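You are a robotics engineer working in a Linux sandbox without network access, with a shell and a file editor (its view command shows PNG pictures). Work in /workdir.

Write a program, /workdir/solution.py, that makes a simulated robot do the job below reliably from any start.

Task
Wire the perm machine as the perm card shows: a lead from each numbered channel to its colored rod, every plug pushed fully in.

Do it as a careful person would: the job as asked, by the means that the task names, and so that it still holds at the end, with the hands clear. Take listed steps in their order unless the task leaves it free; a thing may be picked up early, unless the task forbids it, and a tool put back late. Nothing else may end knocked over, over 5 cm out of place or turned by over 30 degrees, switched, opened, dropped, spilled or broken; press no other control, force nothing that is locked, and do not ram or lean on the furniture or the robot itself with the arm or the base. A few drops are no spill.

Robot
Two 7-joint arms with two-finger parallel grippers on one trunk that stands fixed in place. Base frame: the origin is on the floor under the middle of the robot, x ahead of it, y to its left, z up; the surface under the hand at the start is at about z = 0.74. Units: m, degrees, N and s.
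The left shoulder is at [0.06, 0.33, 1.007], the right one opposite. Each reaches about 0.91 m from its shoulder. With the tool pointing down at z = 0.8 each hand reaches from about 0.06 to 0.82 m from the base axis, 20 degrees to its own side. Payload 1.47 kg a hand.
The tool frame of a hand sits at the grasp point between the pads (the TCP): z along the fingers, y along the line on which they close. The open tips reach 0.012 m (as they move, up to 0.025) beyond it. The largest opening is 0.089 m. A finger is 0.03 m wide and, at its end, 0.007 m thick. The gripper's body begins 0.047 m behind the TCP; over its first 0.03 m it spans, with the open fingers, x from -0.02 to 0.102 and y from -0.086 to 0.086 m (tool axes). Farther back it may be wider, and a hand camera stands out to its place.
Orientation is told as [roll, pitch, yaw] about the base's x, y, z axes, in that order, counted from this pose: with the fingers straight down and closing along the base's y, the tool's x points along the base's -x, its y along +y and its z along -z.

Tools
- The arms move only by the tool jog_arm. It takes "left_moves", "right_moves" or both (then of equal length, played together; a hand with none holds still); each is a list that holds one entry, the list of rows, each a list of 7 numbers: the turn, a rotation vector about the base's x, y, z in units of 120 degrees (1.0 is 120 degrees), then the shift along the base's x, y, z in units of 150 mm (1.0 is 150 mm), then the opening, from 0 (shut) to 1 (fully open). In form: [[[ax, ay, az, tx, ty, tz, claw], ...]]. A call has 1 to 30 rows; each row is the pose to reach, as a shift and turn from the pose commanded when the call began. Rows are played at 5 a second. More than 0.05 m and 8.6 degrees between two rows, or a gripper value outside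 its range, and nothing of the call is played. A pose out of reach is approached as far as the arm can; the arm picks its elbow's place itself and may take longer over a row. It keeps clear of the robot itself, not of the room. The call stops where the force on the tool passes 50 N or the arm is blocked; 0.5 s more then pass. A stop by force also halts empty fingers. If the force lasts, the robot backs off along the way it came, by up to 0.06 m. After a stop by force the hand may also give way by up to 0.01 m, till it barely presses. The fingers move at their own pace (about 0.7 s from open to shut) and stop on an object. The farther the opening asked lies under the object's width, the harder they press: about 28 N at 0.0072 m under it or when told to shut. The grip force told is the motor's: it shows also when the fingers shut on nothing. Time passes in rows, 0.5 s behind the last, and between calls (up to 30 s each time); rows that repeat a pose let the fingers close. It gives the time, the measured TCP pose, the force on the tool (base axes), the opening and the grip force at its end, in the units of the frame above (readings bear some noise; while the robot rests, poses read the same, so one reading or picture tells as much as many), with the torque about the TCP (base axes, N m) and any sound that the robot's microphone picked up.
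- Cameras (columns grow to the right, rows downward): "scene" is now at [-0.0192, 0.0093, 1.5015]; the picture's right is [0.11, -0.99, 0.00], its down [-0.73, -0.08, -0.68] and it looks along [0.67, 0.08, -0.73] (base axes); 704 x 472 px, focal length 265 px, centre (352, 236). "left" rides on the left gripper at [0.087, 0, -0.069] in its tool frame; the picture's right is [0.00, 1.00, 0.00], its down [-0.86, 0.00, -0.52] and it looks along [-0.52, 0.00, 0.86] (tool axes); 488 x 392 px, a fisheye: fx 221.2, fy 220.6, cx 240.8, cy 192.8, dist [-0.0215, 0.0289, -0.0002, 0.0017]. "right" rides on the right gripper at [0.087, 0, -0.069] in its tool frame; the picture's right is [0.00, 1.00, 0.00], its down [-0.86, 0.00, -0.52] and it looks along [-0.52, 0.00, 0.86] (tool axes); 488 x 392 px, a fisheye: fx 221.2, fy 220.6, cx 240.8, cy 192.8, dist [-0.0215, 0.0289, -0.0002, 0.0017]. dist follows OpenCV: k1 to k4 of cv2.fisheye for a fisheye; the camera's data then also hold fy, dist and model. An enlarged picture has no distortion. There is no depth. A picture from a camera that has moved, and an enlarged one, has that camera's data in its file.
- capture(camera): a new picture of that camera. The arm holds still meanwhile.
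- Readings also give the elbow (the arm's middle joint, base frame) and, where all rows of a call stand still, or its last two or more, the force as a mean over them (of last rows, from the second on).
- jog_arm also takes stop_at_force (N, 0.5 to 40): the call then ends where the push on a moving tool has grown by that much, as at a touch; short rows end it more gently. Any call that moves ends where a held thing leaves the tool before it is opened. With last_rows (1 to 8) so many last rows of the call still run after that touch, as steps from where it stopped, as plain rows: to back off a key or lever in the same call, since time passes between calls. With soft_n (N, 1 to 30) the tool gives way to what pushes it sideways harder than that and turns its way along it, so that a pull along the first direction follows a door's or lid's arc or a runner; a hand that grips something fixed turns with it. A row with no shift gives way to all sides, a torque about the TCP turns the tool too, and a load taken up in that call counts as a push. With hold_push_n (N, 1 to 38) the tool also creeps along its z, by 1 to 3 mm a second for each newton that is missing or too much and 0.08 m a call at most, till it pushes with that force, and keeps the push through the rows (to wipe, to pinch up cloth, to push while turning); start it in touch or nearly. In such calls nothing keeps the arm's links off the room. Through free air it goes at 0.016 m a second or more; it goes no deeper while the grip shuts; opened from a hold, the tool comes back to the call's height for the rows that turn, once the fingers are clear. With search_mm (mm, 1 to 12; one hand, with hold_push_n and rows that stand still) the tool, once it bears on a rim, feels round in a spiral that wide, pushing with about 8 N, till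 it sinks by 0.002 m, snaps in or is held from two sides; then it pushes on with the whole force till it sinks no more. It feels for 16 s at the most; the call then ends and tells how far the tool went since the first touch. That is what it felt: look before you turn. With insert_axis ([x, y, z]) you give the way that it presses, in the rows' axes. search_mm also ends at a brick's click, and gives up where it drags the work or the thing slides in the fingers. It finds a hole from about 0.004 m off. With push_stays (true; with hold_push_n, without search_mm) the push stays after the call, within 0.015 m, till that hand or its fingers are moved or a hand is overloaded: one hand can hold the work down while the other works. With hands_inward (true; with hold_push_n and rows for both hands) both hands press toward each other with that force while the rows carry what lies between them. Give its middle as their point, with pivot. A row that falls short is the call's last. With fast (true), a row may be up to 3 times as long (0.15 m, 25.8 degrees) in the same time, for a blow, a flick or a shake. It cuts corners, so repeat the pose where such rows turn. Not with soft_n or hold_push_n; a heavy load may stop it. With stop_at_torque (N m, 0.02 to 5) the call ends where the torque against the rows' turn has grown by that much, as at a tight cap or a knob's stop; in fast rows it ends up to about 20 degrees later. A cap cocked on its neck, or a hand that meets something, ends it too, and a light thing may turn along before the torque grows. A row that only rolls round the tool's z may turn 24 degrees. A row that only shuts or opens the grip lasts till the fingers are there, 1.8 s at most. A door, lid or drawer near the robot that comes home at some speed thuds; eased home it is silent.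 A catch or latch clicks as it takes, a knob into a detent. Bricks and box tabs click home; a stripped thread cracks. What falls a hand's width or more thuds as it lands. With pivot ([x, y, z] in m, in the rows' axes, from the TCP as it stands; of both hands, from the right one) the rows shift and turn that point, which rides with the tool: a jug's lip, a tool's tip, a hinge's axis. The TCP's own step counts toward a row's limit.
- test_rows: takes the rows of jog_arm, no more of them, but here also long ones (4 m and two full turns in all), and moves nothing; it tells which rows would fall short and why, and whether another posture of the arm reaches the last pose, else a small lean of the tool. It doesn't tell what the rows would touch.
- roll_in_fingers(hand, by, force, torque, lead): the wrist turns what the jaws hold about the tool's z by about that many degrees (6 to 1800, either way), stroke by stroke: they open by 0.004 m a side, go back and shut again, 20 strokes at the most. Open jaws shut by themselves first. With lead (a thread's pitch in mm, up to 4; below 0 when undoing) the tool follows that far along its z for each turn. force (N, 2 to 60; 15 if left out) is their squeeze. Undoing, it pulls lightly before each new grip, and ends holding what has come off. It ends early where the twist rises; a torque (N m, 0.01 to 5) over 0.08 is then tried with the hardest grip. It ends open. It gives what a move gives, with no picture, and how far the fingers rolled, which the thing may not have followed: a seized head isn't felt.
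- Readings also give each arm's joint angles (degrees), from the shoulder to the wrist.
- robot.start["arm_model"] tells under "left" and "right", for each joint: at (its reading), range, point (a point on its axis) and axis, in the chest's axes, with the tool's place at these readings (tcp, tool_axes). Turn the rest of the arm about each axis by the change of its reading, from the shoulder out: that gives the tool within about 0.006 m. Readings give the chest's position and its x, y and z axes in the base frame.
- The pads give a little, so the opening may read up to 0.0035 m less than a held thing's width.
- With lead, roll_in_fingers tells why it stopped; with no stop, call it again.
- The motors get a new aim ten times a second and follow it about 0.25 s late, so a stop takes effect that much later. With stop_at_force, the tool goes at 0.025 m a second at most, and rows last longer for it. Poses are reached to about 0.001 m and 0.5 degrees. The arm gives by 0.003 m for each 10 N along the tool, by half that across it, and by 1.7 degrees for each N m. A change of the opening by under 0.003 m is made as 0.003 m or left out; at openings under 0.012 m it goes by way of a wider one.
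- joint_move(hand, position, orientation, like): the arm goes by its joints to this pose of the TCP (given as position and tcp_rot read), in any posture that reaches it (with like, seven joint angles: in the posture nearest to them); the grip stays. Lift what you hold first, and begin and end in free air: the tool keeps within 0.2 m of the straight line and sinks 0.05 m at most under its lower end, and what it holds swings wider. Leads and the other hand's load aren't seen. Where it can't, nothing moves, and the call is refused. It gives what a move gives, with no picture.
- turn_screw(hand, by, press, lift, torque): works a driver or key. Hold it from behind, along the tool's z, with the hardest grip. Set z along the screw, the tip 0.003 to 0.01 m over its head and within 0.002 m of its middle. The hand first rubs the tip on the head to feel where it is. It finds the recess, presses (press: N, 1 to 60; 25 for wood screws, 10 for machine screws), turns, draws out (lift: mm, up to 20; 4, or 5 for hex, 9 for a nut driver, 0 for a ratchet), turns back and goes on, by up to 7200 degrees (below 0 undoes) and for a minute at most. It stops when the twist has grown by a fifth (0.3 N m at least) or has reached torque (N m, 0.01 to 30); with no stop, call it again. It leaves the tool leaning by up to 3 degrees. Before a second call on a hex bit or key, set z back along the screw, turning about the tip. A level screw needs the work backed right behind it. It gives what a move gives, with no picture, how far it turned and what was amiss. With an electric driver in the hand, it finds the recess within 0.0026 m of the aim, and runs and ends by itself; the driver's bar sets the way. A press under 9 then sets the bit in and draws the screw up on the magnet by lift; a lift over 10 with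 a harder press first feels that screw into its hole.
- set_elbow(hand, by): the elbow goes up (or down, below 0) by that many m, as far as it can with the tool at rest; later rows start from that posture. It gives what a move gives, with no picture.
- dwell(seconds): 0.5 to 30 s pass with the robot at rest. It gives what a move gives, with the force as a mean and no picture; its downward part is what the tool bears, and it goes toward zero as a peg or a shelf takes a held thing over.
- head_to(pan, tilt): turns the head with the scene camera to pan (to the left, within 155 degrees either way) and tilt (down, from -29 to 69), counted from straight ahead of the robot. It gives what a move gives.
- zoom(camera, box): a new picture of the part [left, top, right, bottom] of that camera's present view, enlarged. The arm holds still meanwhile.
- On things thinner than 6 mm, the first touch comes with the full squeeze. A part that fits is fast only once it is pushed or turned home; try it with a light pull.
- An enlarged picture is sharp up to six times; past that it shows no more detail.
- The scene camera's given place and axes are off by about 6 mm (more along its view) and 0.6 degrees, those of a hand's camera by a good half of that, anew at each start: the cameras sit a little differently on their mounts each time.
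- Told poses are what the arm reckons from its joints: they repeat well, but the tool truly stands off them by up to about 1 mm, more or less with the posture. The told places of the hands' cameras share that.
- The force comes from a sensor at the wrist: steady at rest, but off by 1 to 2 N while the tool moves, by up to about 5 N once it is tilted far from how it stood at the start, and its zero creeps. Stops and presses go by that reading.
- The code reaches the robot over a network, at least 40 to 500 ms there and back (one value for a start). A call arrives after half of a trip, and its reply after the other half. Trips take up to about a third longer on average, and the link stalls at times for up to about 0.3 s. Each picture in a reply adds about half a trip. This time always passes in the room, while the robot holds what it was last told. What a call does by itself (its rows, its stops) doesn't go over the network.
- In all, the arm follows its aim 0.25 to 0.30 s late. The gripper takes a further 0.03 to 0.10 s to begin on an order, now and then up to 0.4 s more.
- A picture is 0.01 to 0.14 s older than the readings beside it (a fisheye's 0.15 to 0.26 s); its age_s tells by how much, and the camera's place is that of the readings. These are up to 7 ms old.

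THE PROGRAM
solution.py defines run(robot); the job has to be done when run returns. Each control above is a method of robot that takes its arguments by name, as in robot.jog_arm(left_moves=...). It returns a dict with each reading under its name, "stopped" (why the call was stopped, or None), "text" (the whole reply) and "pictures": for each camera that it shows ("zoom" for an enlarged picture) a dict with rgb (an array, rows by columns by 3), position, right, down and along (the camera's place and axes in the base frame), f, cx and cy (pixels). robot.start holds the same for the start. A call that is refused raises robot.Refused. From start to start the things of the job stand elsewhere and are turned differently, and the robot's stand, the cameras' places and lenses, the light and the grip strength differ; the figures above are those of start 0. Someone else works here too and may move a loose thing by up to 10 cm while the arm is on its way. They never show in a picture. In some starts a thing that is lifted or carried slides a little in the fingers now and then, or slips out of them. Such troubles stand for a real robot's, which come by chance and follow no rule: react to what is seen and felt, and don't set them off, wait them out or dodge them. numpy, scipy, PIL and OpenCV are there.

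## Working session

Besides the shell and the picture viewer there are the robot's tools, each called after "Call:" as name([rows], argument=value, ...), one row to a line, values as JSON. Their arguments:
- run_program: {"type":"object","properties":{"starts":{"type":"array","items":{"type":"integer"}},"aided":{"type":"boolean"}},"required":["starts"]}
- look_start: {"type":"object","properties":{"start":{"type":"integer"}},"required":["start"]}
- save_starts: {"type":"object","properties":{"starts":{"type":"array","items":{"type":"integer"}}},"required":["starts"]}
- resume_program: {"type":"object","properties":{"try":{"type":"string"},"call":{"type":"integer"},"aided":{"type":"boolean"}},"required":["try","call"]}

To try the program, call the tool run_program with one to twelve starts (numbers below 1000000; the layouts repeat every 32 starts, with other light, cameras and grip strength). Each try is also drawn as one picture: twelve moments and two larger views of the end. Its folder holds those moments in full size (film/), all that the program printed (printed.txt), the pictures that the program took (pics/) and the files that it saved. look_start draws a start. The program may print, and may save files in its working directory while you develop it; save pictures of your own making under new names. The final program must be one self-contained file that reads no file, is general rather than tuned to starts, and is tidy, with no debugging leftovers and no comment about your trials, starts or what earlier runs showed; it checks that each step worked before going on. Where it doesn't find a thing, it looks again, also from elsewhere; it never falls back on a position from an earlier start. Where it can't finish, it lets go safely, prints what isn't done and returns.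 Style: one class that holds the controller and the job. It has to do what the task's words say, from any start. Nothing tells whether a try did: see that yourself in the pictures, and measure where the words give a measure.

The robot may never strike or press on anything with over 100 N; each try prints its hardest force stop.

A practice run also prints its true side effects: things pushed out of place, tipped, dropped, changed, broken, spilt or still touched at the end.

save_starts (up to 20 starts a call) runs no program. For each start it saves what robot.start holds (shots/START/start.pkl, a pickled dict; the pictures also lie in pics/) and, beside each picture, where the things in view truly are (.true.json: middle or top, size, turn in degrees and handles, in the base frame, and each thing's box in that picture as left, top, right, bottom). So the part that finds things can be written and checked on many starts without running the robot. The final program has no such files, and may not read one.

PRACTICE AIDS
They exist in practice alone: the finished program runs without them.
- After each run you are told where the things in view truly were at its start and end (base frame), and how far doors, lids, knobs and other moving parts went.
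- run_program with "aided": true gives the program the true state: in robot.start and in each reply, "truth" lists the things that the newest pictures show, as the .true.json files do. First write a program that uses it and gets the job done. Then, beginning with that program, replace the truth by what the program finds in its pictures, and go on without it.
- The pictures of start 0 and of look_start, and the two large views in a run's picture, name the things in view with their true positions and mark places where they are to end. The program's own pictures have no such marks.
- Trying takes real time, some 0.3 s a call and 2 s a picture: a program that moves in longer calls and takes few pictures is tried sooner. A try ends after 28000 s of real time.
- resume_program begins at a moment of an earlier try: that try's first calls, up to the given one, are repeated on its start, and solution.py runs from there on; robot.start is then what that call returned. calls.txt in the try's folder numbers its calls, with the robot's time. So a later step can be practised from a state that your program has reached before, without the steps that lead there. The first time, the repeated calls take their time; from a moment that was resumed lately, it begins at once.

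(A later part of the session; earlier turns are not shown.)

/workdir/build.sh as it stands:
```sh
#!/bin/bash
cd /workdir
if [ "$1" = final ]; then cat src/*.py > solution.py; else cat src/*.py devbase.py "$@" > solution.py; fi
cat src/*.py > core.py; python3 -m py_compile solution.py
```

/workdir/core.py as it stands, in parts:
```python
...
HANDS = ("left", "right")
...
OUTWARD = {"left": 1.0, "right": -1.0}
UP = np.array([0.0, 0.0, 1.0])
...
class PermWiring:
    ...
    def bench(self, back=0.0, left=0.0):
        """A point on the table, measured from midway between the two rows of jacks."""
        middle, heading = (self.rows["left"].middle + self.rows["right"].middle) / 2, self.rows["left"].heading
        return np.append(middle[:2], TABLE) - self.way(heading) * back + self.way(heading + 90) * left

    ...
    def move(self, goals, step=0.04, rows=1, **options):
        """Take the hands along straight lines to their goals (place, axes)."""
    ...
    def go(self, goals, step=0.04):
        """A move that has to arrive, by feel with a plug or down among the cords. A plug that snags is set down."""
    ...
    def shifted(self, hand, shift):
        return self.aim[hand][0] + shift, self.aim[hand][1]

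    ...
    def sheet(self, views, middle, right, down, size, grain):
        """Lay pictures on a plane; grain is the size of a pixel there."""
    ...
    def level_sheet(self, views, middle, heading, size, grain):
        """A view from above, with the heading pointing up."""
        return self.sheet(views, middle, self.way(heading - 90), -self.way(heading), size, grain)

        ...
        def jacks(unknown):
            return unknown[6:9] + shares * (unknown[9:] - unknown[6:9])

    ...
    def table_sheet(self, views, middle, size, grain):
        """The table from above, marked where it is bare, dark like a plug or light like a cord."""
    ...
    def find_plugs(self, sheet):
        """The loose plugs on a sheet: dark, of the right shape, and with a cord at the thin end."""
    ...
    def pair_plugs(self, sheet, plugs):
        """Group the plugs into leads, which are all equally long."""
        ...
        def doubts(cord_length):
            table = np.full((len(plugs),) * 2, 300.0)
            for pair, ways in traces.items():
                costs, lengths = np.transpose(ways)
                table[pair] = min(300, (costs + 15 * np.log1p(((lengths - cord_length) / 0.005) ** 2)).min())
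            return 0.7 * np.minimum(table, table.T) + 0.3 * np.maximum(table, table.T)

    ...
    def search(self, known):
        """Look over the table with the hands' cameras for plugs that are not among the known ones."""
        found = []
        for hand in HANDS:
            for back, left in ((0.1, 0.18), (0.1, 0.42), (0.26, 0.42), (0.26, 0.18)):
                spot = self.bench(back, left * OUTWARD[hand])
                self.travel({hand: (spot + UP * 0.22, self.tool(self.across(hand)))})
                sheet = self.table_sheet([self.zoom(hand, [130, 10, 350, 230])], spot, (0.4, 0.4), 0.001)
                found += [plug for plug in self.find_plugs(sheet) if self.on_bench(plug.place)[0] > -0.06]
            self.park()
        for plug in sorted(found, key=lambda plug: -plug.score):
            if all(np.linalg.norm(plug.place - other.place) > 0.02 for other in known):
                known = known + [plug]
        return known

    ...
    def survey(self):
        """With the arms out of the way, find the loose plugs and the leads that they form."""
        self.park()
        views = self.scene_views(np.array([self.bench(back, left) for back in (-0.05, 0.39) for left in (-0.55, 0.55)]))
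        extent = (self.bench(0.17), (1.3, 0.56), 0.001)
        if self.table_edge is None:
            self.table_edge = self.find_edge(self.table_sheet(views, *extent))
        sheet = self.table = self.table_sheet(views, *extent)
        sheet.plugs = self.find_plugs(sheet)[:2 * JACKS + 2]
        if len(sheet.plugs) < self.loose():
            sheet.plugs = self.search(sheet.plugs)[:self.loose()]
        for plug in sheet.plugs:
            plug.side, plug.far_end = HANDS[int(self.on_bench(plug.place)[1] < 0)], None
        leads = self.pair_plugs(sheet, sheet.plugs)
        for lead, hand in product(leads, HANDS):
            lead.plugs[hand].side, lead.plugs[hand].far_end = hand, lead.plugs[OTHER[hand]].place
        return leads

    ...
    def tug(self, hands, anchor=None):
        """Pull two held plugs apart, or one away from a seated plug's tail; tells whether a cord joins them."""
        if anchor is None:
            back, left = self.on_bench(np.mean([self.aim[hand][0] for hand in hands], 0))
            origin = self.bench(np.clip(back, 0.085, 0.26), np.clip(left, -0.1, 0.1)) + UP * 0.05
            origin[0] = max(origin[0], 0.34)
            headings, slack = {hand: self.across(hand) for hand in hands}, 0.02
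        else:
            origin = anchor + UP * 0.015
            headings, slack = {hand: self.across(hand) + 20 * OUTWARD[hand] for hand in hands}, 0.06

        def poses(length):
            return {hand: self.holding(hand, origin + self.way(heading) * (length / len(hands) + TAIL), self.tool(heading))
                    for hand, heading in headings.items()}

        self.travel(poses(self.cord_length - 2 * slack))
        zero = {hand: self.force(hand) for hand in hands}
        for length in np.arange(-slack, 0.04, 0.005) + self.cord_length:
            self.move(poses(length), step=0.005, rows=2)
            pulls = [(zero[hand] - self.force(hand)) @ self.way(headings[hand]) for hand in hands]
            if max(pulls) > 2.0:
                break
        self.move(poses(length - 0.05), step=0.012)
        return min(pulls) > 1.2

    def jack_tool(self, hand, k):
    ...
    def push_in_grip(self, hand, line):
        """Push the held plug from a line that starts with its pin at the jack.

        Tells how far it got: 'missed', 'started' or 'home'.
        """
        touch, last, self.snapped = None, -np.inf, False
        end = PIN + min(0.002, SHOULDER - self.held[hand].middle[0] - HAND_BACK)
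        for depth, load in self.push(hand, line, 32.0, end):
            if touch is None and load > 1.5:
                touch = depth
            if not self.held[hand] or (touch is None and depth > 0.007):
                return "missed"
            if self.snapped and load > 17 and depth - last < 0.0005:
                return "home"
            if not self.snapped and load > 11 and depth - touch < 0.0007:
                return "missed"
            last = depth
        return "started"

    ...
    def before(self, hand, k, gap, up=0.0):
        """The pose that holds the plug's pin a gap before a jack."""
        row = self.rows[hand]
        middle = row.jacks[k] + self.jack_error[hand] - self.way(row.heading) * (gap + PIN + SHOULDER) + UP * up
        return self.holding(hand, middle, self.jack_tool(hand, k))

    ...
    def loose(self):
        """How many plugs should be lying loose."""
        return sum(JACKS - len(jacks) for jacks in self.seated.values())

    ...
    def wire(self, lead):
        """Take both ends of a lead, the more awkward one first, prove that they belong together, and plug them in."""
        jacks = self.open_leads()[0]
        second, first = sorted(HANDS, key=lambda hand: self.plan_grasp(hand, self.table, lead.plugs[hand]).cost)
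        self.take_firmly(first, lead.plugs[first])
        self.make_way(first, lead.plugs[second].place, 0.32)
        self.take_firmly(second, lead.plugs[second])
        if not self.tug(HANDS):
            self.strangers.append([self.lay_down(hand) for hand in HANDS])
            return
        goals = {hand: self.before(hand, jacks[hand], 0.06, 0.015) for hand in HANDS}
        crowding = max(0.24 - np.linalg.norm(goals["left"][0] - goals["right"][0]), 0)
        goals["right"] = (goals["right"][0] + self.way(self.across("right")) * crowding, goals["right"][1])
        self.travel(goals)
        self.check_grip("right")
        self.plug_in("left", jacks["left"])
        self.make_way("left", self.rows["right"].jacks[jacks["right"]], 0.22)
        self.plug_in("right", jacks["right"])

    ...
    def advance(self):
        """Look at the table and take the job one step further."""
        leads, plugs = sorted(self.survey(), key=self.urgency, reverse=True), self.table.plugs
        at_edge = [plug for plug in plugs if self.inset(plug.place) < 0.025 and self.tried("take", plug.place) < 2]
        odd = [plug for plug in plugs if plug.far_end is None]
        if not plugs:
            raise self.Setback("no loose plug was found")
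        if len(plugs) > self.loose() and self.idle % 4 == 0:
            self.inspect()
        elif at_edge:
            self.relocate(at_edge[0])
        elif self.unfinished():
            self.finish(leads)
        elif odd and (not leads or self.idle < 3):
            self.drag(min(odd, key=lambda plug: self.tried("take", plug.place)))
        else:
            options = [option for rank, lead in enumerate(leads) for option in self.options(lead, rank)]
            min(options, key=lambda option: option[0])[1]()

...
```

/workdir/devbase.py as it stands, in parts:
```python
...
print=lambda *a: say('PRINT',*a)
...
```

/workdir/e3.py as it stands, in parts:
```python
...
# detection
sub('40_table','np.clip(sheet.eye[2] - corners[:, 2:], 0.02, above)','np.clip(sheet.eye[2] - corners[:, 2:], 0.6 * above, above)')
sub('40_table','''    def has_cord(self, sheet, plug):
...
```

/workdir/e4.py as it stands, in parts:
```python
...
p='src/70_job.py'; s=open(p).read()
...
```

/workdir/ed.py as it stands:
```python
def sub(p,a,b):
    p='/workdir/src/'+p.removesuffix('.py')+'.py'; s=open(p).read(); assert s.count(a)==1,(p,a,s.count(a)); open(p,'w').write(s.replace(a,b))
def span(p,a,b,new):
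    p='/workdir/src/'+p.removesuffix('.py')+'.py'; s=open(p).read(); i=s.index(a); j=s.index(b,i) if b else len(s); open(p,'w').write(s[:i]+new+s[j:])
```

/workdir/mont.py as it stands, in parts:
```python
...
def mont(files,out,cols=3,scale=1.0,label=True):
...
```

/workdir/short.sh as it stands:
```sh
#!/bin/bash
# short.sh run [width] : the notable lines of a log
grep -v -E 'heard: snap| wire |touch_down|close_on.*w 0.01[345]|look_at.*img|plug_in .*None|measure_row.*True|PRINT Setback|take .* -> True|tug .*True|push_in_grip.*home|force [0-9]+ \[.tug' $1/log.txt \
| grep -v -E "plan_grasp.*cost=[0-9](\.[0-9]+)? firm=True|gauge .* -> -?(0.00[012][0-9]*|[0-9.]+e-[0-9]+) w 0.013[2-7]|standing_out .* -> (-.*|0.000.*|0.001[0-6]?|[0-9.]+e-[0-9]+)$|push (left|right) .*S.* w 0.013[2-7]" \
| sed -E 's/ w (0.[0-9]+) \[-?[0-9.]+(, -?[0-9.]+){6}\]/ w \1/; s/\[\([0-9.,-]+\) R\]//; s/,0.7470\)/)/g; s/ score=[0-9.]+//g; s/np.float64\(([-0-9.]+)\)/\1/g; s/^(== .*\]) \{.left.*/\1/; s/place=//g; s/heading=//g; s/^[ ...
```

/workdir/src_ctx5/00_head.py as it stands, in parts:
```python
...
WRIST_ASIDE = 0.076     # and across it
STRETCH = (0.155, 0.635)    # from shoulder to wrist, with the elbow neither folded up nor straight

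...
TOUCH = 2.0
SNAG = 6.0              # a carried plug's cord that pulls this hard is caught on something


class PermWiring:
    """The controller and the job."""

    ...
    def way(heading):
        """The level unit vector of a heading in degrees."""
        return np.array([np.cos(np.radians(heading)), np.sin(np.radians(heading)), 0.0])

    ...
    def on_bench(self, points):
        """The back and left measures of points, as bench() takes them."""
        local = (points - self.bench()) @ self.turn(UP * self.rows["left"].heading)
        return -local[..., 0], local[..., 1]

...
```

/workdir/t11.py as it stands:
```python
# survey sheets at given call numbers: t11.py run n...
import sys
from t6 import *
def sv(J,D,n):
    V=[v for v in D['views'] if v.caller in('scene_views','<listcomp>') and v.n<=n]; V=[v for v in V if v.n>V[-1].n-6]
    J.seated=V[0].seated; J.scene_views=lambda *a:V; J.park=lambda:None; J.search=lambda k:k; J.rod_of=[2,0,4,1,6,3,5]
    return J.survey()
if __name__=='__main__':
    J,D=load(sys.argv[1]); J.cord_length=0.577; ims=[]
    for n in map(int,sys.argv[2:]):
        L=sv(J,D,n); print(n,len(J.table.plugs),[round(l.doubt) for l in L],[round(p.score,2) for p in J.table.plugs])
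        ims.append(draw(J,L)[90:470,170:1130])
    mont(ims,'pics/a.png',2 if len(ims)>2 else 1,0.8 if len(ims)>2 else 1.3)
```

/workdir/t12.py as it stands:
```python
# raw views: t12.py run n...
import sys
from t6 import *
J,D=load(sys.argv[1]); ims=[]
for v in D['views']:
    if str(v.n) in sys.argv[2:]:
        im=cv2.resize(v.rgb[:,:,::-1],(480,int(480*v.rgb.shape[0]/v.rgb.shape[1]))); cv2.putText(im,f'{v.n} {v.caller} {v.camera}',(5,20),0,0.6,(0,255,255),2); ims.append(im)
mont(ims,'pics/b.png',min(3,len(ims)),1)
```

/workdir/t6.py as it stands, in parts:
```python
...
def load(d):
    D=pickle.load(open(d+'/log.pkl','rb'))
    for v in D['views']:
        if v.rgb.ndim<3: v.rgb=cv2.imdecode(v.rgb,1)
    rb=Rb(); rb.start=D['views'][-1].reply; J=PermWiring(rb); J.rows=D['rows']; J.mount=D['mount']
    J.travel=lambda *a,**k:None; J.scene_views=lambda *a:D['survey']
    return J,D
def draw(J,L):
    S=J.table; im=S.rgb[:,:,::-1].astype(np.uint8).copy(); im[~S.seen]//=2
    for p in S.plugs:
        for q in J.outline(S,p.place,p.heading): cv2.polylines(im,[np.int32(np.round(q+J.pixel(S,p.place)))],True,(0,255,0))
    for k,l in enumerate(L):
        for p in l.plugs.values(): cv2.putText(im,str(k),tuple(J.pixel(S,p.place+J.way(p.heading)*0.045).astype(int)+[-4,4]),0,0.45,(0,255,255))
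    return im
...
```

```bash
cd /workdir && awk '/^== 159 /,/^== 245 /' runs/040_start4/log.txt | grep -E "left|STOP|snap" | cut -c1-300; grep -E "standing_out \[left 5" runs/040_start4/log.txt; python3 t12.py runs/040_start4 191 217 733 746; echo; ./short.sh runs/040_start11 135 | sed -E 's/search  ->.*/search/' | grep -v -E "^[0-9]+ (lay_down|plan_grasp)|gauge .*w 0.014[0-9]$" | head -60
```

```text
== 159 t312.5 survey 14 0.58 [8, 12, 7, 7, 6, 8, 9] {'left': set(), 'right': set()}
168-171 t345.2 look_at [left {place=(0.4476,0.4776,0.7470) score=0.7722 heading=97.86}] -> [img {place=(0.4463,0.4813,0.7470) score=0.8548 heading=103.9}]
172-173 t353.5 touch_down [left [(0.4489,0.4711,0.7655) R]] -> 0.0005
175-177 t358.6 gauge [left] -> 0.0016 w 0.0132
168-177 t358.6 take [left {place=(0.4476,0.4776,0.7470) score=0.7722 heading=97.86}] -> True w 0.0132
   force 184 ['tug', 'wire'] {'left': [1.0, -2.5, 0.2], 'right': [-0.1, 2.6, -0.2]}
177-185 t371.7 tug [[left right]] -> True
189-191 t389.3 gauge [left] -> 0.002 w 0.0137
   ** 200 ['heard: snap']
   !!STOP 204 stopped in row 1 (left hand): the force on the tool passed its limit at 50 N (the readings are from after the stop); the commanded pose is now the mea
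   push left -1.6/-0 0.2/3 2.0/4 3.0/8 3.9/13 4.9/16 6.5/19 8.8/18S 9.8/25 10.5/30 11.5/30 13.7/1 off [0.1 0.6] w 0.0137 [-1.3, 36.8, 19.2, 96.8, -15.7, 47.3, -155.0]
192-204 t402.8 push_in_grip [left [(0.6269,0.1759,0.7985) R]] -> started
   push left -8.5/6 -8.5/12 -8.4/14 -8.6/21 off [0.2 0.2] w 0.0067 [-2.5, 32.8, 20.4, 103.3, -14.9, 46.2, -154.5]
206-214 t415.7 push_from_behind [left 5] -> None
214-217 t420.0 standing_out [left 5] -> 0.001
188-217 t420.0 plug_in [left 5] -> None
   ** 228 ['heard: snap']
== 245 t455.2 survey 12 0.58 [7, 7, 8, 8, 7, 9] {'left': {5}, 'right': {3}}
214-217 t420.0 standing_out [left 5] -> 0.001
730-733 t1214.3 standing_out [left 5] -> 0.003
743-746 t1232.0 standing_out [left 5] -> 0.0006

== 51 t62.5 survey 14 0.576 [5, 175, 7, 11, 8, 13, 15]
59 close_on  -> 0.000595 w 0.028 [-0.3 -0.6  2.6]
62 slide_out [{(0.5842,0.3144) 73.73}] -> None
== 71 t112.8 survey 14 0.576 [6, 174, 8, 10, 8, 14, 15]
77 close_on  -> -0.0001 w 0.0072 [ 0.1 -0.3 -0.4]
78 take [left {(0.5007,0.1773) 127.2}] -> False w 0.0072
83 relocate [{(0.5007,0.1773) 127.2}] -> None
118 search
== 118 t223.1 survey 13 0.576 [11, 6, 11, 8, 15, 15]
134 drag [{(0.4938,0.2365) 100.3}] -> None
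169 search
== 169 t335.7 survey 14 0.576 [12, 9, 9, 320, 8, 12, 16]
175 close_on  -> -0.001802 w 0.0076 [-0.1 -1.   1.9]
176 take [right {(0.5842,-0.2380) -84.88}] -> False w 0.0076
218 search
== 218 t441.7 survey 14 0.576 [15, 8, 10, 9, 13, 16]
322 search
== 322 t623.0 survey 12 0.576 [13, 320, 10, 9, 15, 107]
338 drag [{(0.4844,-0.2892) -118.2}] -> None
373 search
== 373 t738.8 survey 12 0.576 [9, 9, 9, 13, 107]
389 drag [{(0.3953,0.3247) 93.89}] -> None
== 398 t788.5 survey 12 0.576 [8, 300, 9, 13, 9, 10]
406 close_on  -> -0.0005 w 0.0348 [-0.3 -0.2  0.2]
409 slide_out [{(0.5839,-0.1980) -106.4}] -> None
== 418 t829.5 survey 12 0.576 [9, 12, 9, 8, 13, 10]
434 drag [{(0.3947,0.3831) 86.95}] -> None
== 443 t895.0 survey 12 0.576 [9, 8, 8, 8, 13, 10]
450 take [right {(0.5642,-0.1228) -74.96}] -> False w 0.0136
== 468 t949.0 survey 12 0.576 [9, 6, 18, 14, 11, 9]
== 546 t1072.7 survey 10 0.576 [8, 13, 13, 10, 8]
607 push_in_grip [right ] -> started
612 push_from_behind [right 4] -> None
== 626 t1192.4 survey 8 0.576 [9, 14, 13, 9]
== 704 t1313.3 survey 6 0.576 [9, 14, 9]
== 781 t1437.8 survey 4 0.576 [10, 8]
== 859 t1556.6 survey 2 0.576 [8]
PRINT All leads are wired as the card shows.
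END {'left': {0, 1, 2, 3, 4, 5, 6}, 'right': {0, 1, 2, 3, 4, 5, 6}} elbow -0.419 j1 -51.5 rows [array([0.6096, 0.2749, 0.6094, 0.0349])
```

View /workdir/pics/b.png

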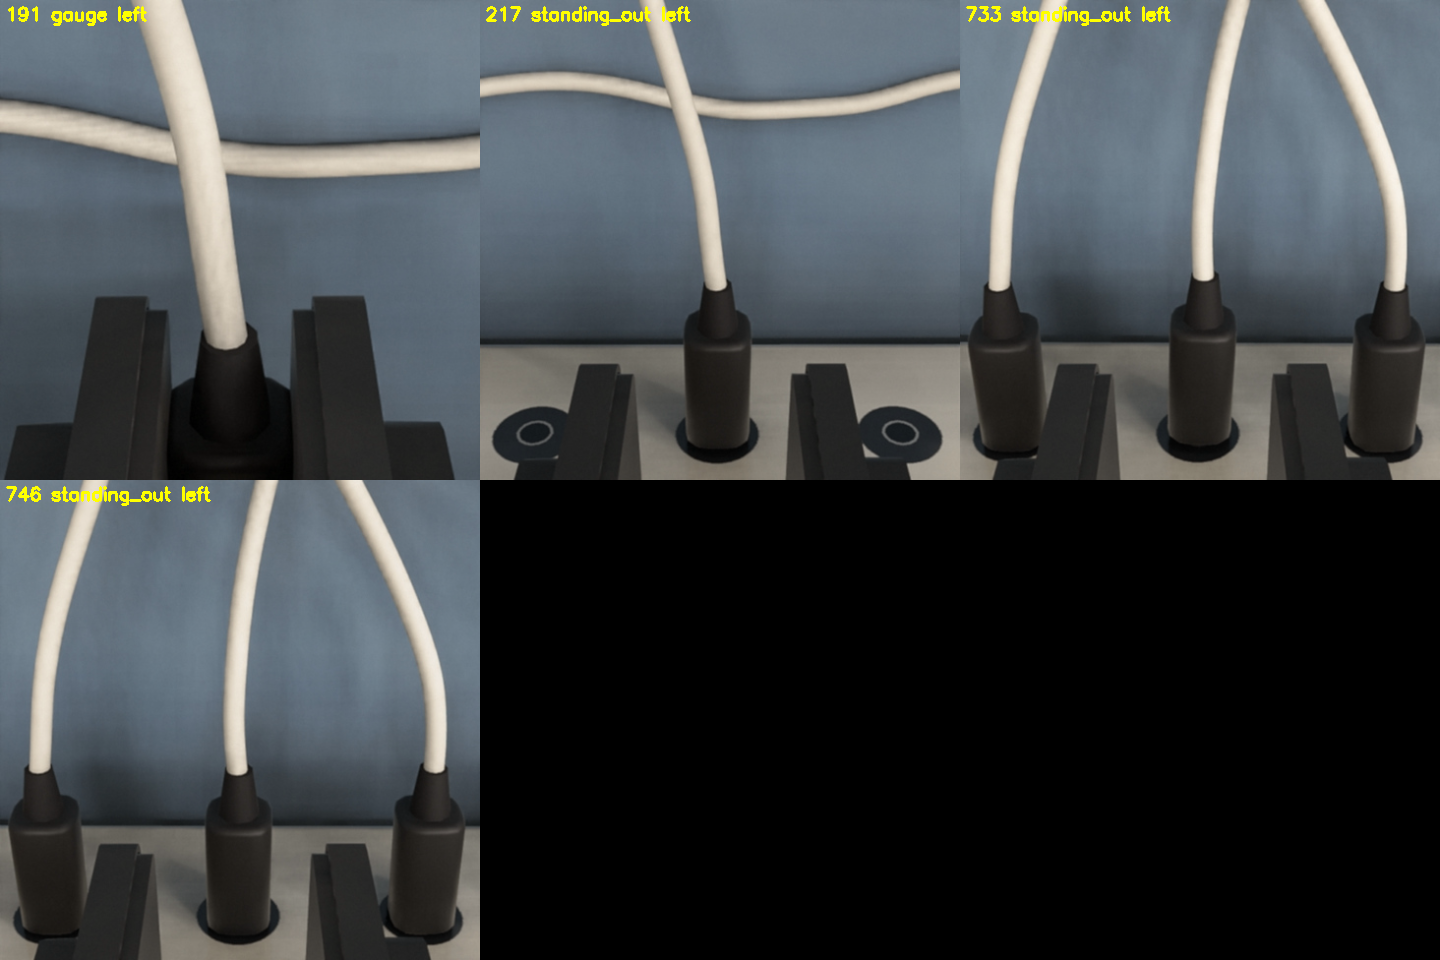

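```bash
cd /workdir && cat > t20.py <<'E'
import sys,re
for d in sys.argv[1:]:
    log=open(d+'/log.txt').read(); M={}
    for m in re.finditer(r't([0-9.]+) standing_out \[(\w)\w+ (\d)\] -> (\S+)',log):
        M.setdefault(m[2]+m[3],[]).append('N' if m[4]=='None' else f'{float(m[4])*1000:.1f}')
    print(d[5:],' '.join(k+':'+'>'.join(v) for k,v in M.items()))
E
python3 t20.py runs/040_* runs/039_*; grep -h "push " runs/040_start15/log.txt | cut -c1-130
```

```text
040_start11 l5:-0.2>0.2 r3:-0.6>0.0 l3:-0.2>0.2 r1:-0.4>-0.4 l2:-0.4>-0.2 r4:-1.2>-0.2 l6:-0.2>-0.4 r5:-0.2>-0.6 l1:-0.4>0.2 r0:-0.6>-0.2 l4:-0.2>-0.2 r6:-0.8>-0.8 l0:0.6>0.6 r2:-0.4>-0.6
040_start15 l5:-0.6>-0.2 r3:0.2>0.4 l3:0.2>0.4 r1:0.0>-0.2 l2:0.2>0.0 r4:0.0>0.0 l6:-0.2>-0.2 r5:0.2>0.2 l1:1.4>1.4 r0:-1.6>0.2 l4:-0.2>-0.2 r6:-0.2>-0.2 l0:0.6>0.6 r2:0.0>0.0
040_start4 l5:1.0>3.0>0.6 r3:-0.4>0.0 l3:0.4>0.6 r1:-0.6>0.0 l2:0.8>0.8 r4:0.0>0.2 l6:1.0>0.8 r5:-0.2>0.0 l1:0.6>0.4 r0:-1.4>-0.2 l4:1.4>0.8 r6:-0.2>-0.2 l0:1.0>1.0 r2:-0.4>-0.6
040_start6 l5:-1.6>0.0 r3:0.0>0.2 l3:-0.6>-0.8 r1:-0.8>-0.2 l2:-0.2>0.2 r4:-0.4>0.0 l6:-0.8>-0.8 r5:-0.2>0.4 l1:0.4>0.0 r0:-1.0>-0.6 l4:-0.6>-0.6 r6:-0.2>-0.2 l0:-0.2>-0.2 r2:-0.4>-0.4
039_start10 l5:-0.2>1.2 r3:-0.8>1.0 l3:0.0>0.2 r1:0.0>0.4 l2:-0.2>0.2 r4:-0.2>0.0 l6:-0.4>-0.2 r5:0.6>0.8 l1:-0.2>0.2 r0:0.0>0.0 l4:-0.8>0.0 r6:0.4>0.2 l0:0.0>0.2 r2:0.2>0.4
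039_start11 l5:-2.2>0.2 r3:-0.8>0.0 l3:-0.2>-0.2 r1:-0.6>-0.2 l2:-0.4>-0.2 r4:-0.2>0.2 l6:-0.4>-0.4 r5:-0.2>0.0 l1:0.0>-0.2 r0:-0.4>-0.8 l4:-0.4>-0.6 r6:-0.2>-0.4 l0:-0.4>-0.4 r2:-2.0>-2.2
039_start13 l5:0.0>1.0 r3:-0.2>-0.2 l3:0.0>0.4 r1:0.8>0.0 l2:-0.2>0.0 r4:-0.2>0.0 l6:-0.2>0.4 r5:-0.4>-0.4 l1:0.0>-0.2 r0:-0.2>-0.4 l4:-0.6>0.0 r6:0.0>-0.2 l0:-0.6>-0.6 r2:-0.2>-0.4
039_start15 l5:-2.0>1.0 r3:-0.4>-0.2 l3:0.6>0.8 r1:-0.2>-0.6 l2:0.2>1.4 r4:-0.4>1.8 l6:-1.2>-1.0 r5:-2.2>-0.8 l1:-0.2>0.2 r0:-0.6>0.0 l4:3.6>3.8>4.2>4.0>3.8>3.6 r6:-0.4>0.0 l0:0.2>0.4 r2:-0.4>-0.6
039_start8 l5:-1.2>-0.4 r3:0.0>0.2 l3:-0.4>-0.4 r1:0.2>0.2 l2:-0.6>-0.2 r4:0.0>0.4 l6:-0.4>-0.6 r5:0.0>0.2 l1:-0.6>0.0 r0:-0.4>-0.2 l4:-0.6>-0.2 r6:0.4>0.2 l0:-0.8>-0.6 r2:-0.4>-0.2
039_start9 l5:0.4>0.8 r3:0.0>-0.6 l3:0.2>0.2 r1:-0.8>-0.6 l2:-0.2>0.4 r4:-0.2>-0.2 l6:0.0>0.8 r5:0.8>0.4 l1:0.2>0.0 r0:-1.4>-1.2 l4:0.0>0.4 r6:-0.4>-0.2 l0:0.4>0.4 r2:-0.2>-0.2
   push left -1.5/0 0.6/-0 2.5/1 3.7/3 5.2/5 6.6/9 8.7/11 10.9/10S 11.2/18 off [-0.4  0.2] w 0.0141 [0.6, 36.5, 17.4, 95.7, -13.5,
   push right -2.5/0 -0.3/0 1.3/1 2.2/3 4.1/8 4.8/9 5.3/12 6.1/16 10.6/15S 10.7/20 off [-0.2  0. ] w 0.0132 [-4.8, 45.1, 34.2, 88.
   push left -2.7/-0 -0.3/-0 1.4/-0 2.0/3 3.3/6 4.4/7 5.6/13 7.4/12 9.9/15S 10.1/23 off [ 0.3 -0.6] w 0.0136 [-18.7, 36.7, 30.5, 9
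   push right -2.0/-0 -0.1/0 1.8/1 2.5/3 4.1/6 5.3/10 6.1/13 7.2/18 10.7/14S 10.7/21 off [-0.1 -0.2] w 0.0132 [13.0, 48.2, 21.5, 7
   push left -2.0/-0 -0.2/-0 1.4/1 3.2/2 4.6/5 6.2/8 7.8/12 10.7/12S 11.1/19 off [-0.4  0. ] w 0.0136 [-9.5, 33.2, 15.0, 101.5, -1
   push right -2.4/-0 -0.6/0 1.6/0 3.2/1 4.3/3 6.1/6 6.6/7 7.4/11 11.5/9S 11.6/16 11.6/22 off [-0.2 -0.4] w 0.0136 [-4.9, 40.7, 28
   push left -2.1/0 -0.0/0 1.5/1 2.4/4 4.2/8 4.6/9 5.7/14 6.6/19 10.5/15S 10.7/23 off [-0.1  0.3] w 0.0132 [3.2, 39.2, 19.0, 92.4,
   push right -2.1/0 0.2/0 1.9/1 2.8/3 4.2/6 5.4/9 6.0/12 6.6/17 10.5/15S 10.8/20 off [-0.  -0.2] w 0.0136 [-9.2, 38.3, 28.0, 96.3
   push left -1.7/-0 0.3/-0 2.1/1 3.2/3 4.6/5 6.3/9 8.4/9 10.3/11S 10.4/17 off [ 0.6 -0.5] w 0.0136 [-18.4, 33.6, 20.4, 101.5, -14
   push right -2.5/-0 -0.7/-0 1.0/1 1.1/6 2.2/7 4.0/6 5.2/10 6.3/15 8.0/17 10.0/20S 10.1/27 off [ 0.2 -0.3] w 0.0132 [16.3, 52.7, 
   push left -2.3/0 0.8/-0 2.2/2 3.5/5 4.5/8 5.6/14 6.5/16 9.2/16S 10.8/18 10.9/28 off [-0.4  0.3] w 0.0132 [0.1, 34.8, 13.1, 98.4
   push right -3.1/-0 -0.7/0 1.2/-0 2.8/2 4.7/4 6.2/7 8.8/9 10.7/9S 10.7/16 10.7/23 off [-0.4  0.1] w 0.0132 [-16.2, 38.2, 31.4, 9
   push left -2.1/0 -0.1/0 1.7/1 3.1/2 4.6/5 6.2/9 8.5/9 10.6/10S 10.6/17 off [0.2 0. ] w 0.0136 [-25.6, 35.0, 24.5, 100.9, -18.6,
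   push right -1.6/-0 0.4/-0 1.9/2 3.3/6 4.4/9 5.3/13 6.0/17 6.7/21 10.6/18S 10.7/22 off [-0.2 -0.1] w 0.0136 [3.5, 46.3, 28.8, 83
```

```bash
cd /workdir && python3 t11.py runs/040_start11 71 92 143 192 296 347 | cut -c1-60; grep -E "lay_down|SETBACK|wire " runs/040_start11/log.txt | cut -c1-200 | head -14
```

```text
71 14 [7, 174, 8, 10, 11, 12, 16] [np.float32(0.89), np.floa
92 13 [11, 7, 11, 10, 12, 16] [np.float32(0.89), np.float32(
143 13 [12, 10, 9, 10, 13, 17] [np.float32(0.9), np.float32(
192 13 [17, 8, 10, 11, 12, 18] [np.float32(0.9), np.float32(
296 11 [13, 16, 11, 13, 108] [np.float32(0.89), np.float32(0
347 11 [9, 10, 9, 12, 108] [np.float32(0.89), np.float32(0.8
78-83 t153.5 lay_down [left] -> (0.4944,0.2354,0.7470)
129-134 t269.1 lay_down [left] -> (0.3945,0.3255,0.7470)
169-176 t357.2 wire [{plugs={{place=(0.5234,0.3799,0.7470) score=0.8148 heading=87.33} {place=(0.5842,-0.2380,0.7470) score=0.7721 heading=-84.88}} doubt=12.23}] SETBACK a plug lay awkwardly and has t
176-181 t371.0 lay_down [right] -> (0.5240,-0.3047,0.7470)
218-285 t546.9 wire [{plugs={{place=(0.4782,0.1752,0.7470) score=0.8055 heading=97.2} {place=(0.5538,-0.4345,0.7470) score=0.8463 heading=-91.71}} doubt=7.871}] -> None
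333-338 t667.5 lay_down [right] -> (0.4689,-0.3546,0.7470)
384-389 t780.5 lay_down [left] -> (0.3946,0.3855,0.7470)
429-434 t886.7 lay_down [left] -> (0.4396,0.3954,0.7470)
443-450 t920.9 wire [{plugs={{place=(0.4422,0.3964,0.7470) score=0.8775 heading=65.33} {place=(0.5642,-0.1228,0.7470) score=0.7829 heading=-74.96}} doubt=8.113}] SETBACK a plug lay awkwardly and has t
450-457 t938.5 lay_down [right] -> (0.5490,-0.2547,0.7470)
468-535 t1057.7 wire [{plugs={{place=(0.4082,0.3402,0.7470) score=0.8546 heading=82.48} {place=(0.5502,-0.2561,0.7470) score=0.8626 heading=-77.37}} doubt=6.176}] -> None
546-615 t1177.7 wire [{plugs={{place=(0.5224,0.3102,0.7470) score=0.8016 heading=90.7} {place=(0.5012,-0.2887,0.7470) score=0.8656 heading=-61.71}} doubt=10.17}] -> None
626-693 t1297.7 wire [{plugs={{place=(0.5432,0.2634,0.7470) score=0.8656 heading=72.51} {place=(0.4680,-0.3479,0.7470) score=0.8593 heading=-93}} doubt=14.33}] -> None
704-770 t1422.5 wire [{plugs={{place=(0.3432,0.1656,0.7470) score=0.7844 heading=96.2} {place=(0.4380,-0.4338,0.7470) score=0.8726 heading=-94.04}} doubt=8.857}] -> None
```

View /workdir/pics/a.png

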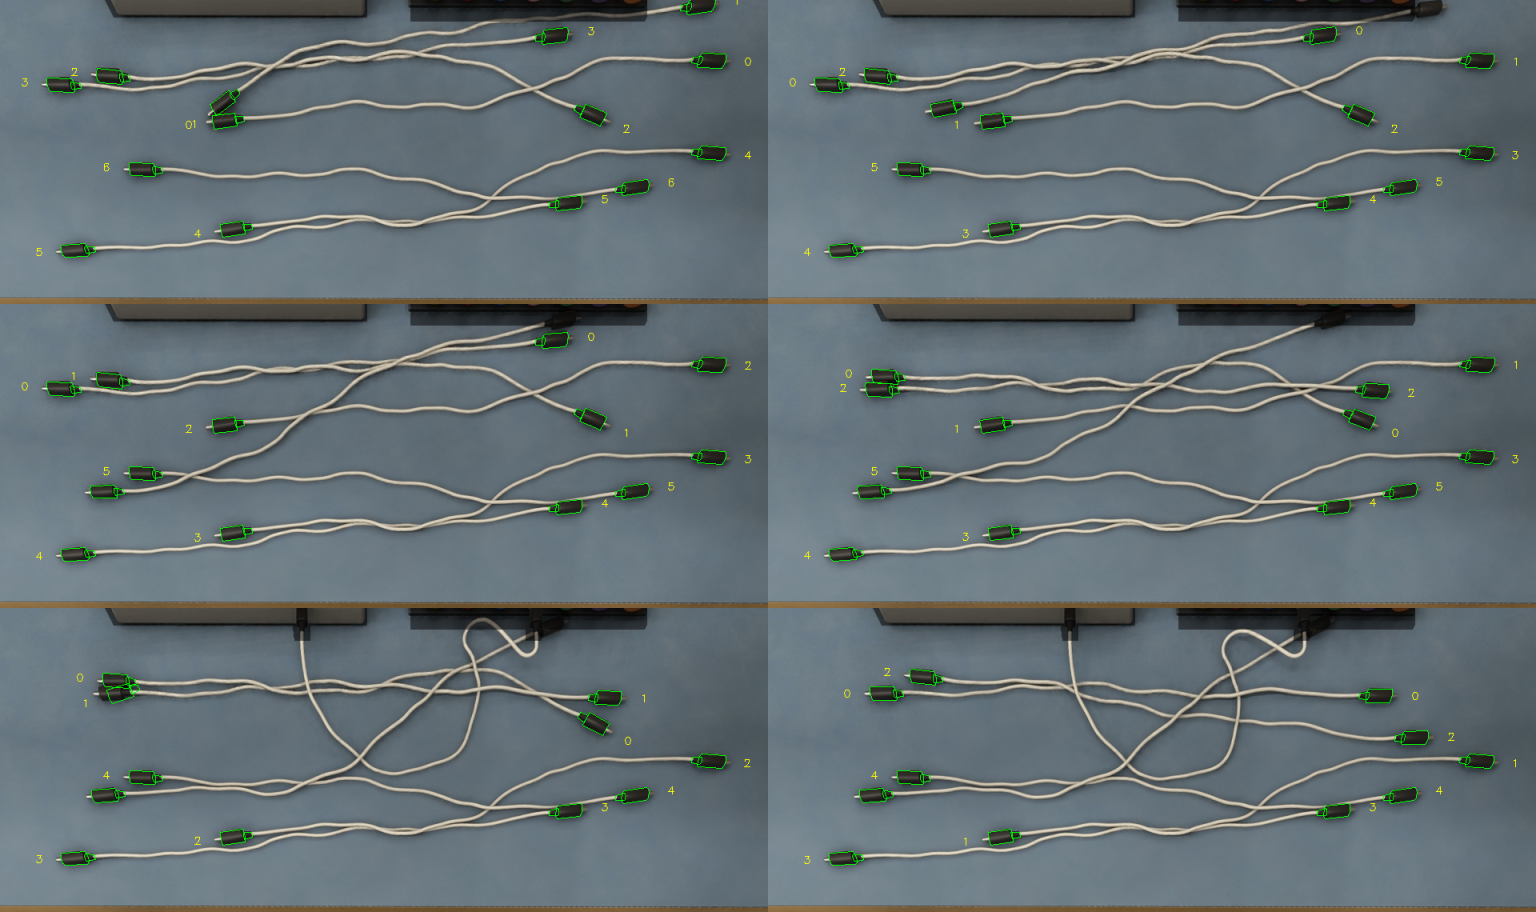

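```bash
cd /workdir && cat > t21.py <<'E'
# last survey sheet of runs
import sys,re
from t11 import *
ims=[]
for d in sys.argv[1:]:
    J,D=load(d); V=[v for v in D['views'] if v.camera=='scene']; V=[v for v in V if v.n>V[-1].n-6]
    S=J.level_sheet(V,J.bench(0.12)+UP*0.02,0,(0.76,0.36),0.001); im=np.uint8(S.rgb[:,:,::-1]).copy(); cv2.putText(im,d[5:],(5,20),0,0.6,(0,255,255),2); ims.append(im)
mont(ims,'pics/a.png',2,0.9)
E
python3 t21.py runs/040_start* runs/039_start{8,9,10,13}
```

```text
(no output)
```

View /workdir/pics/a.png

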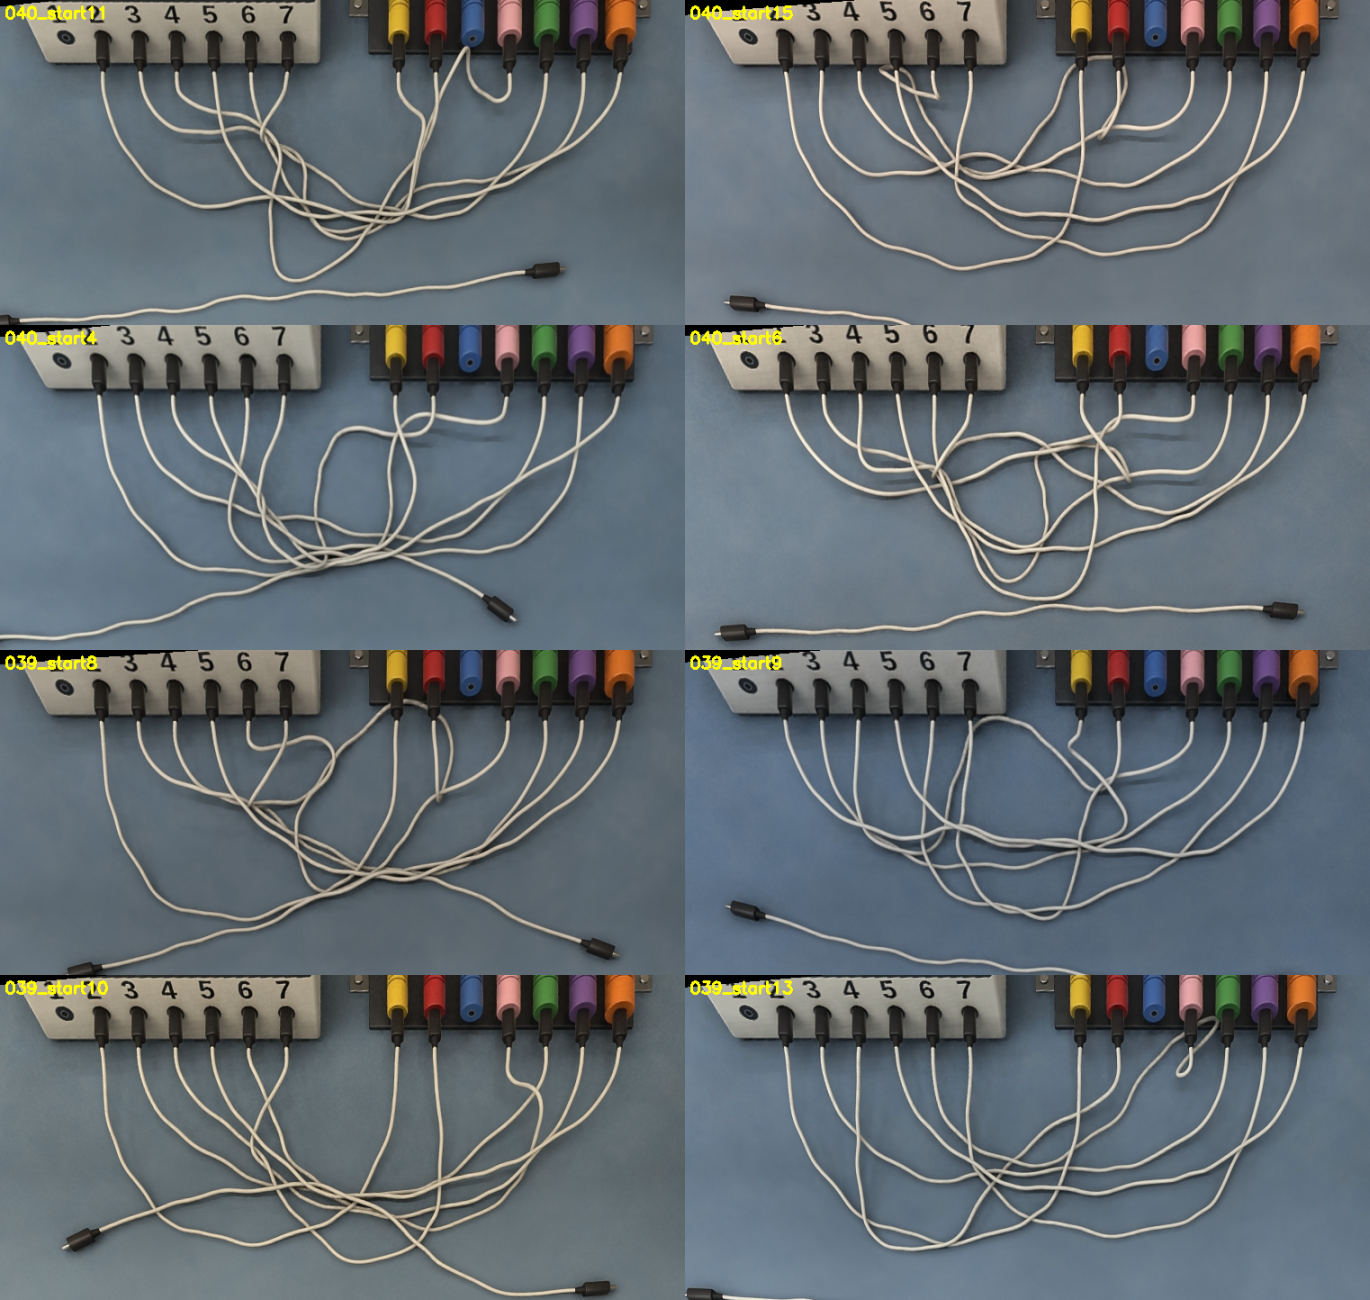

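```bash
cd /workdir && grep "search  ->" runs/040_start11/log.txt | sed -E 's/^([0-9-]+).*(\{[^{}]*\}) (\{[^{}]*\})\]$/\1 \2 \3/'; grep -o "rows.*" runs/040_start11/log.txt | cut -c1-100; cat > t22.py <<'E'
import sys
from t11 import *
J,D=load(sys.argv[1]); J.cord_length=.577; n=int(sys.argv[2]); sv(J,D,51); ims=[]
V=[v for v in D['views'] if v.caller=='search' and v.n<=n][-8:]; J.seated=V[0].seated
for v,(h,(b,l)) in zip(V,product(HANDS,((0.1, 0.18), (0.1, 0.42), (0.26, 0.42), (0.26, 0.18)))):
    if b>0.2: continue
    J.table=S=J.table_sheet([v],J.bench(b,l*OUTWARD[h]),(0.4,0.4),0.001); S.plugs=J.find_plugs(S); print([(p.place[:2].round(3).tolist(),round(p.heading),round(float(p.score),2)) for p in S.plugs]); ims.append(draw(J,[]))
mont(ims,'pics/a.png',4,0.95)
E
python3 t22.py runs/040_start11 169
```

```text
92-118 {place=(0.5850,-0.2380,0.7470) score=0.7948 heading=-82.49} {place=(0.5340,0.3186,0.7470) score=0.7333 heading=84.3}
143-169 {place=(0.5441,0.2992,0.7470) score=0.6846 heading=-33.39} {place=(0.2998,0.3035,0.7470) score=0.6527 heading=-113}
192-218 {place=(0.4152,-0.3735,0.7470) score=0.7219 heading=171.7} {place=(0.4181,-0.3498,0.7470) score=0.6915 heading=123.4}
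296-322 {place=(0.5219,0.3159,0.7470) score=0.7506 heading=88.22} {place=(0.3009,0.3030,0.7470) score=0.6523 heading=-113}
347-373 {place=(0.5432,0.2619,0.7470) score=0.8006 heading=82.84} {place=(0.4712,-0.3727,0.7470) score=0.5969 heading=-52.87}
rows [array([0.6096, 0.2749, 0.6094, 0.0349]), array([ 0.6088, -0.0845,  0.6089, -0.3242])] {'left':
[([0.479, 0.174], 102, 0.77), ([0.397, 0.321], 99, 0.76), ([0.347, 0.164], 103, 0.68), ([0.419, 0.276], 97, 0.75), ([0.544, 0.299], -33, 0.68)]
[([0.524, 0.38], 92, 0.81), ([0.535, 0.32], 89, 0.72), ([0.396, 0.326], 98, 0.7), ([0.419, 0.277], 92, 0.67)]
[([0.587, -0.239], -83, 0.85), ([0.488, -0.287], -116, 0.87), ([0.399, -0.339], -88, 0.79), ([0.379, -0.257], -82, 0.79)]
[([0.557, -0.437], -91, 0.89), ([0.442, -0.436], -96, 0.74), ([0.4, -0.341], -84, 0.7), ([0.492, -0.29], -110, 0.66)]
```

View /workdir/pics/a.png

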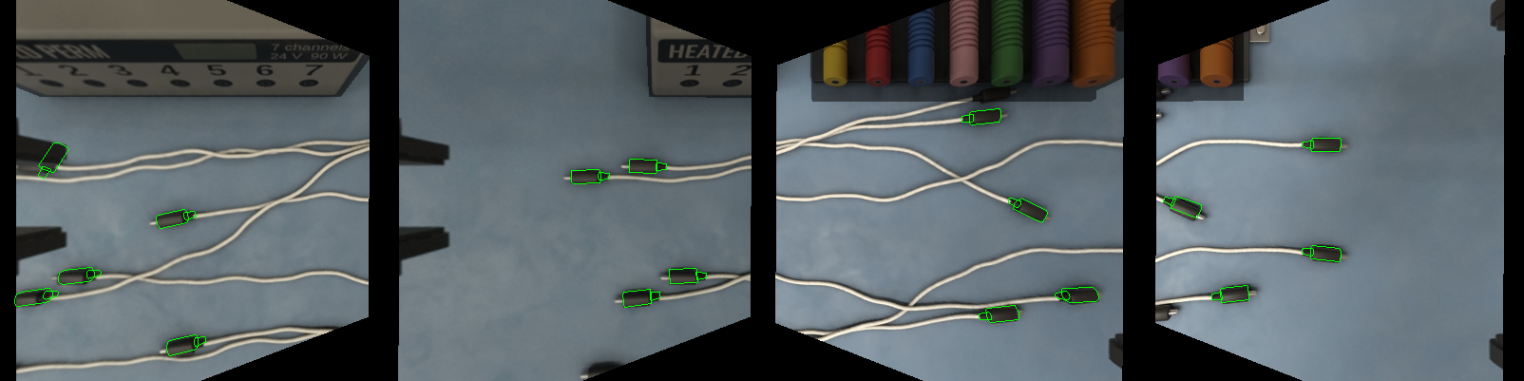

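```bash
cd /workdir && cat > e5.py <<'E'
from ed import *
sub('40_table','[130, 10, 350, 230]','[138, 2, 342, 206]')
sub('40_table','''        leads = self.pair_plugs(sheet, sheet.plugs)
''','''        complete = len(sheet.plugs) >= self.loose()
        leads = [lead for lead in self.pair_plugs(sheet, sheet.plugs) if complete or lead.doubt < UNTRACED]
''')
sub('40_table','np.full((len(plugs),) * 2, 300.0)','np.full((len(plugs),) * 2, UNTRACED)')
sub('40_table','min(300, (costs','min(UNTRACED, (costs')
sub('00_head','''caught on something

''','''caught on something

UNTRACED = 300.0        # the doubt about two plugs between which no cord could be followed

''')
sub('70_job','self.idle < 3):','self.idle < 6):')
sub('60_wire','if self.snapped and load > 17 and depth - last < 0.0005:','if self.snapped and load > (17 if depth - last < 0.0005 else 28):')
sub('60_wire','''        self.move(poses(length - 0.05), step=0.012)
        return min(pulls) > 1.2
''','''        self.move(poses(length - 0.012), rows=2)
        return min(pulls) > 1.2
''')
sub('70_job','''        goals = {hand: self.before(hand, jacks[hand], 0.06, 0.015) for hand in HANDS}
''','''        # Brought up from well back, the cord trails in a bow and does not buckle in front of other jacks.
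        place = np.mean([self.aim[hand][0] for hand in HANDS], 0)
        shift = self.way(self.rows["left"].heading) * min(max(self.on_bench(place)[0] - 0.25, NEAREST - place[0]), 0)
        self.go({hand: self.shifted(hand, shift + UP * 0.03) for hand in HANDS})
        goals = {hand: self.before(hand, jacks[hand], 0.06, 0.015) for hand in HANDS}
''')
sub('60_wire','max(origin[0], 0.34)','max(origin[0], NEAREST)')
sub('00_head','''STRETCH = (0.155''','''NEAREST = 0.34          # both hands work no nearer to the trunk than this
STRETCH = (0.155''')
E
python3 e5.py; ./build.sh; sed -n 40,56p src/00_head.py
```

```text
HAND_BACK = 0.022       # the gripper's body stands out this far on the side away from the camera
HAND_CAMERA = np.array([0.087, 0.0, -0.069])
LEFT_SHOULDER = np.array([0.06, 0.33, 1.007])
WRIST_BEHIND = 0.247    # from the TCP to the wrist joint, along the tool
WRIST_ASIDE = 0.076     # and across it
NEAREST = 0.34          # both hands work no nearer to the trunk than this
STRETCH = (0.155, 0.635)    # from shoulder to wrist, with the elbow neither folded up nor straight

# Forces, in N.
TOUCH = 2.0
SNAG = 6.0              # a carried plug's cord that pulls this hard is caught on something

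UNTRACED = 300.0        # the doubt about two plugs between which no cord could be followed


class PermWiring:
    """The controller and the job."""
```

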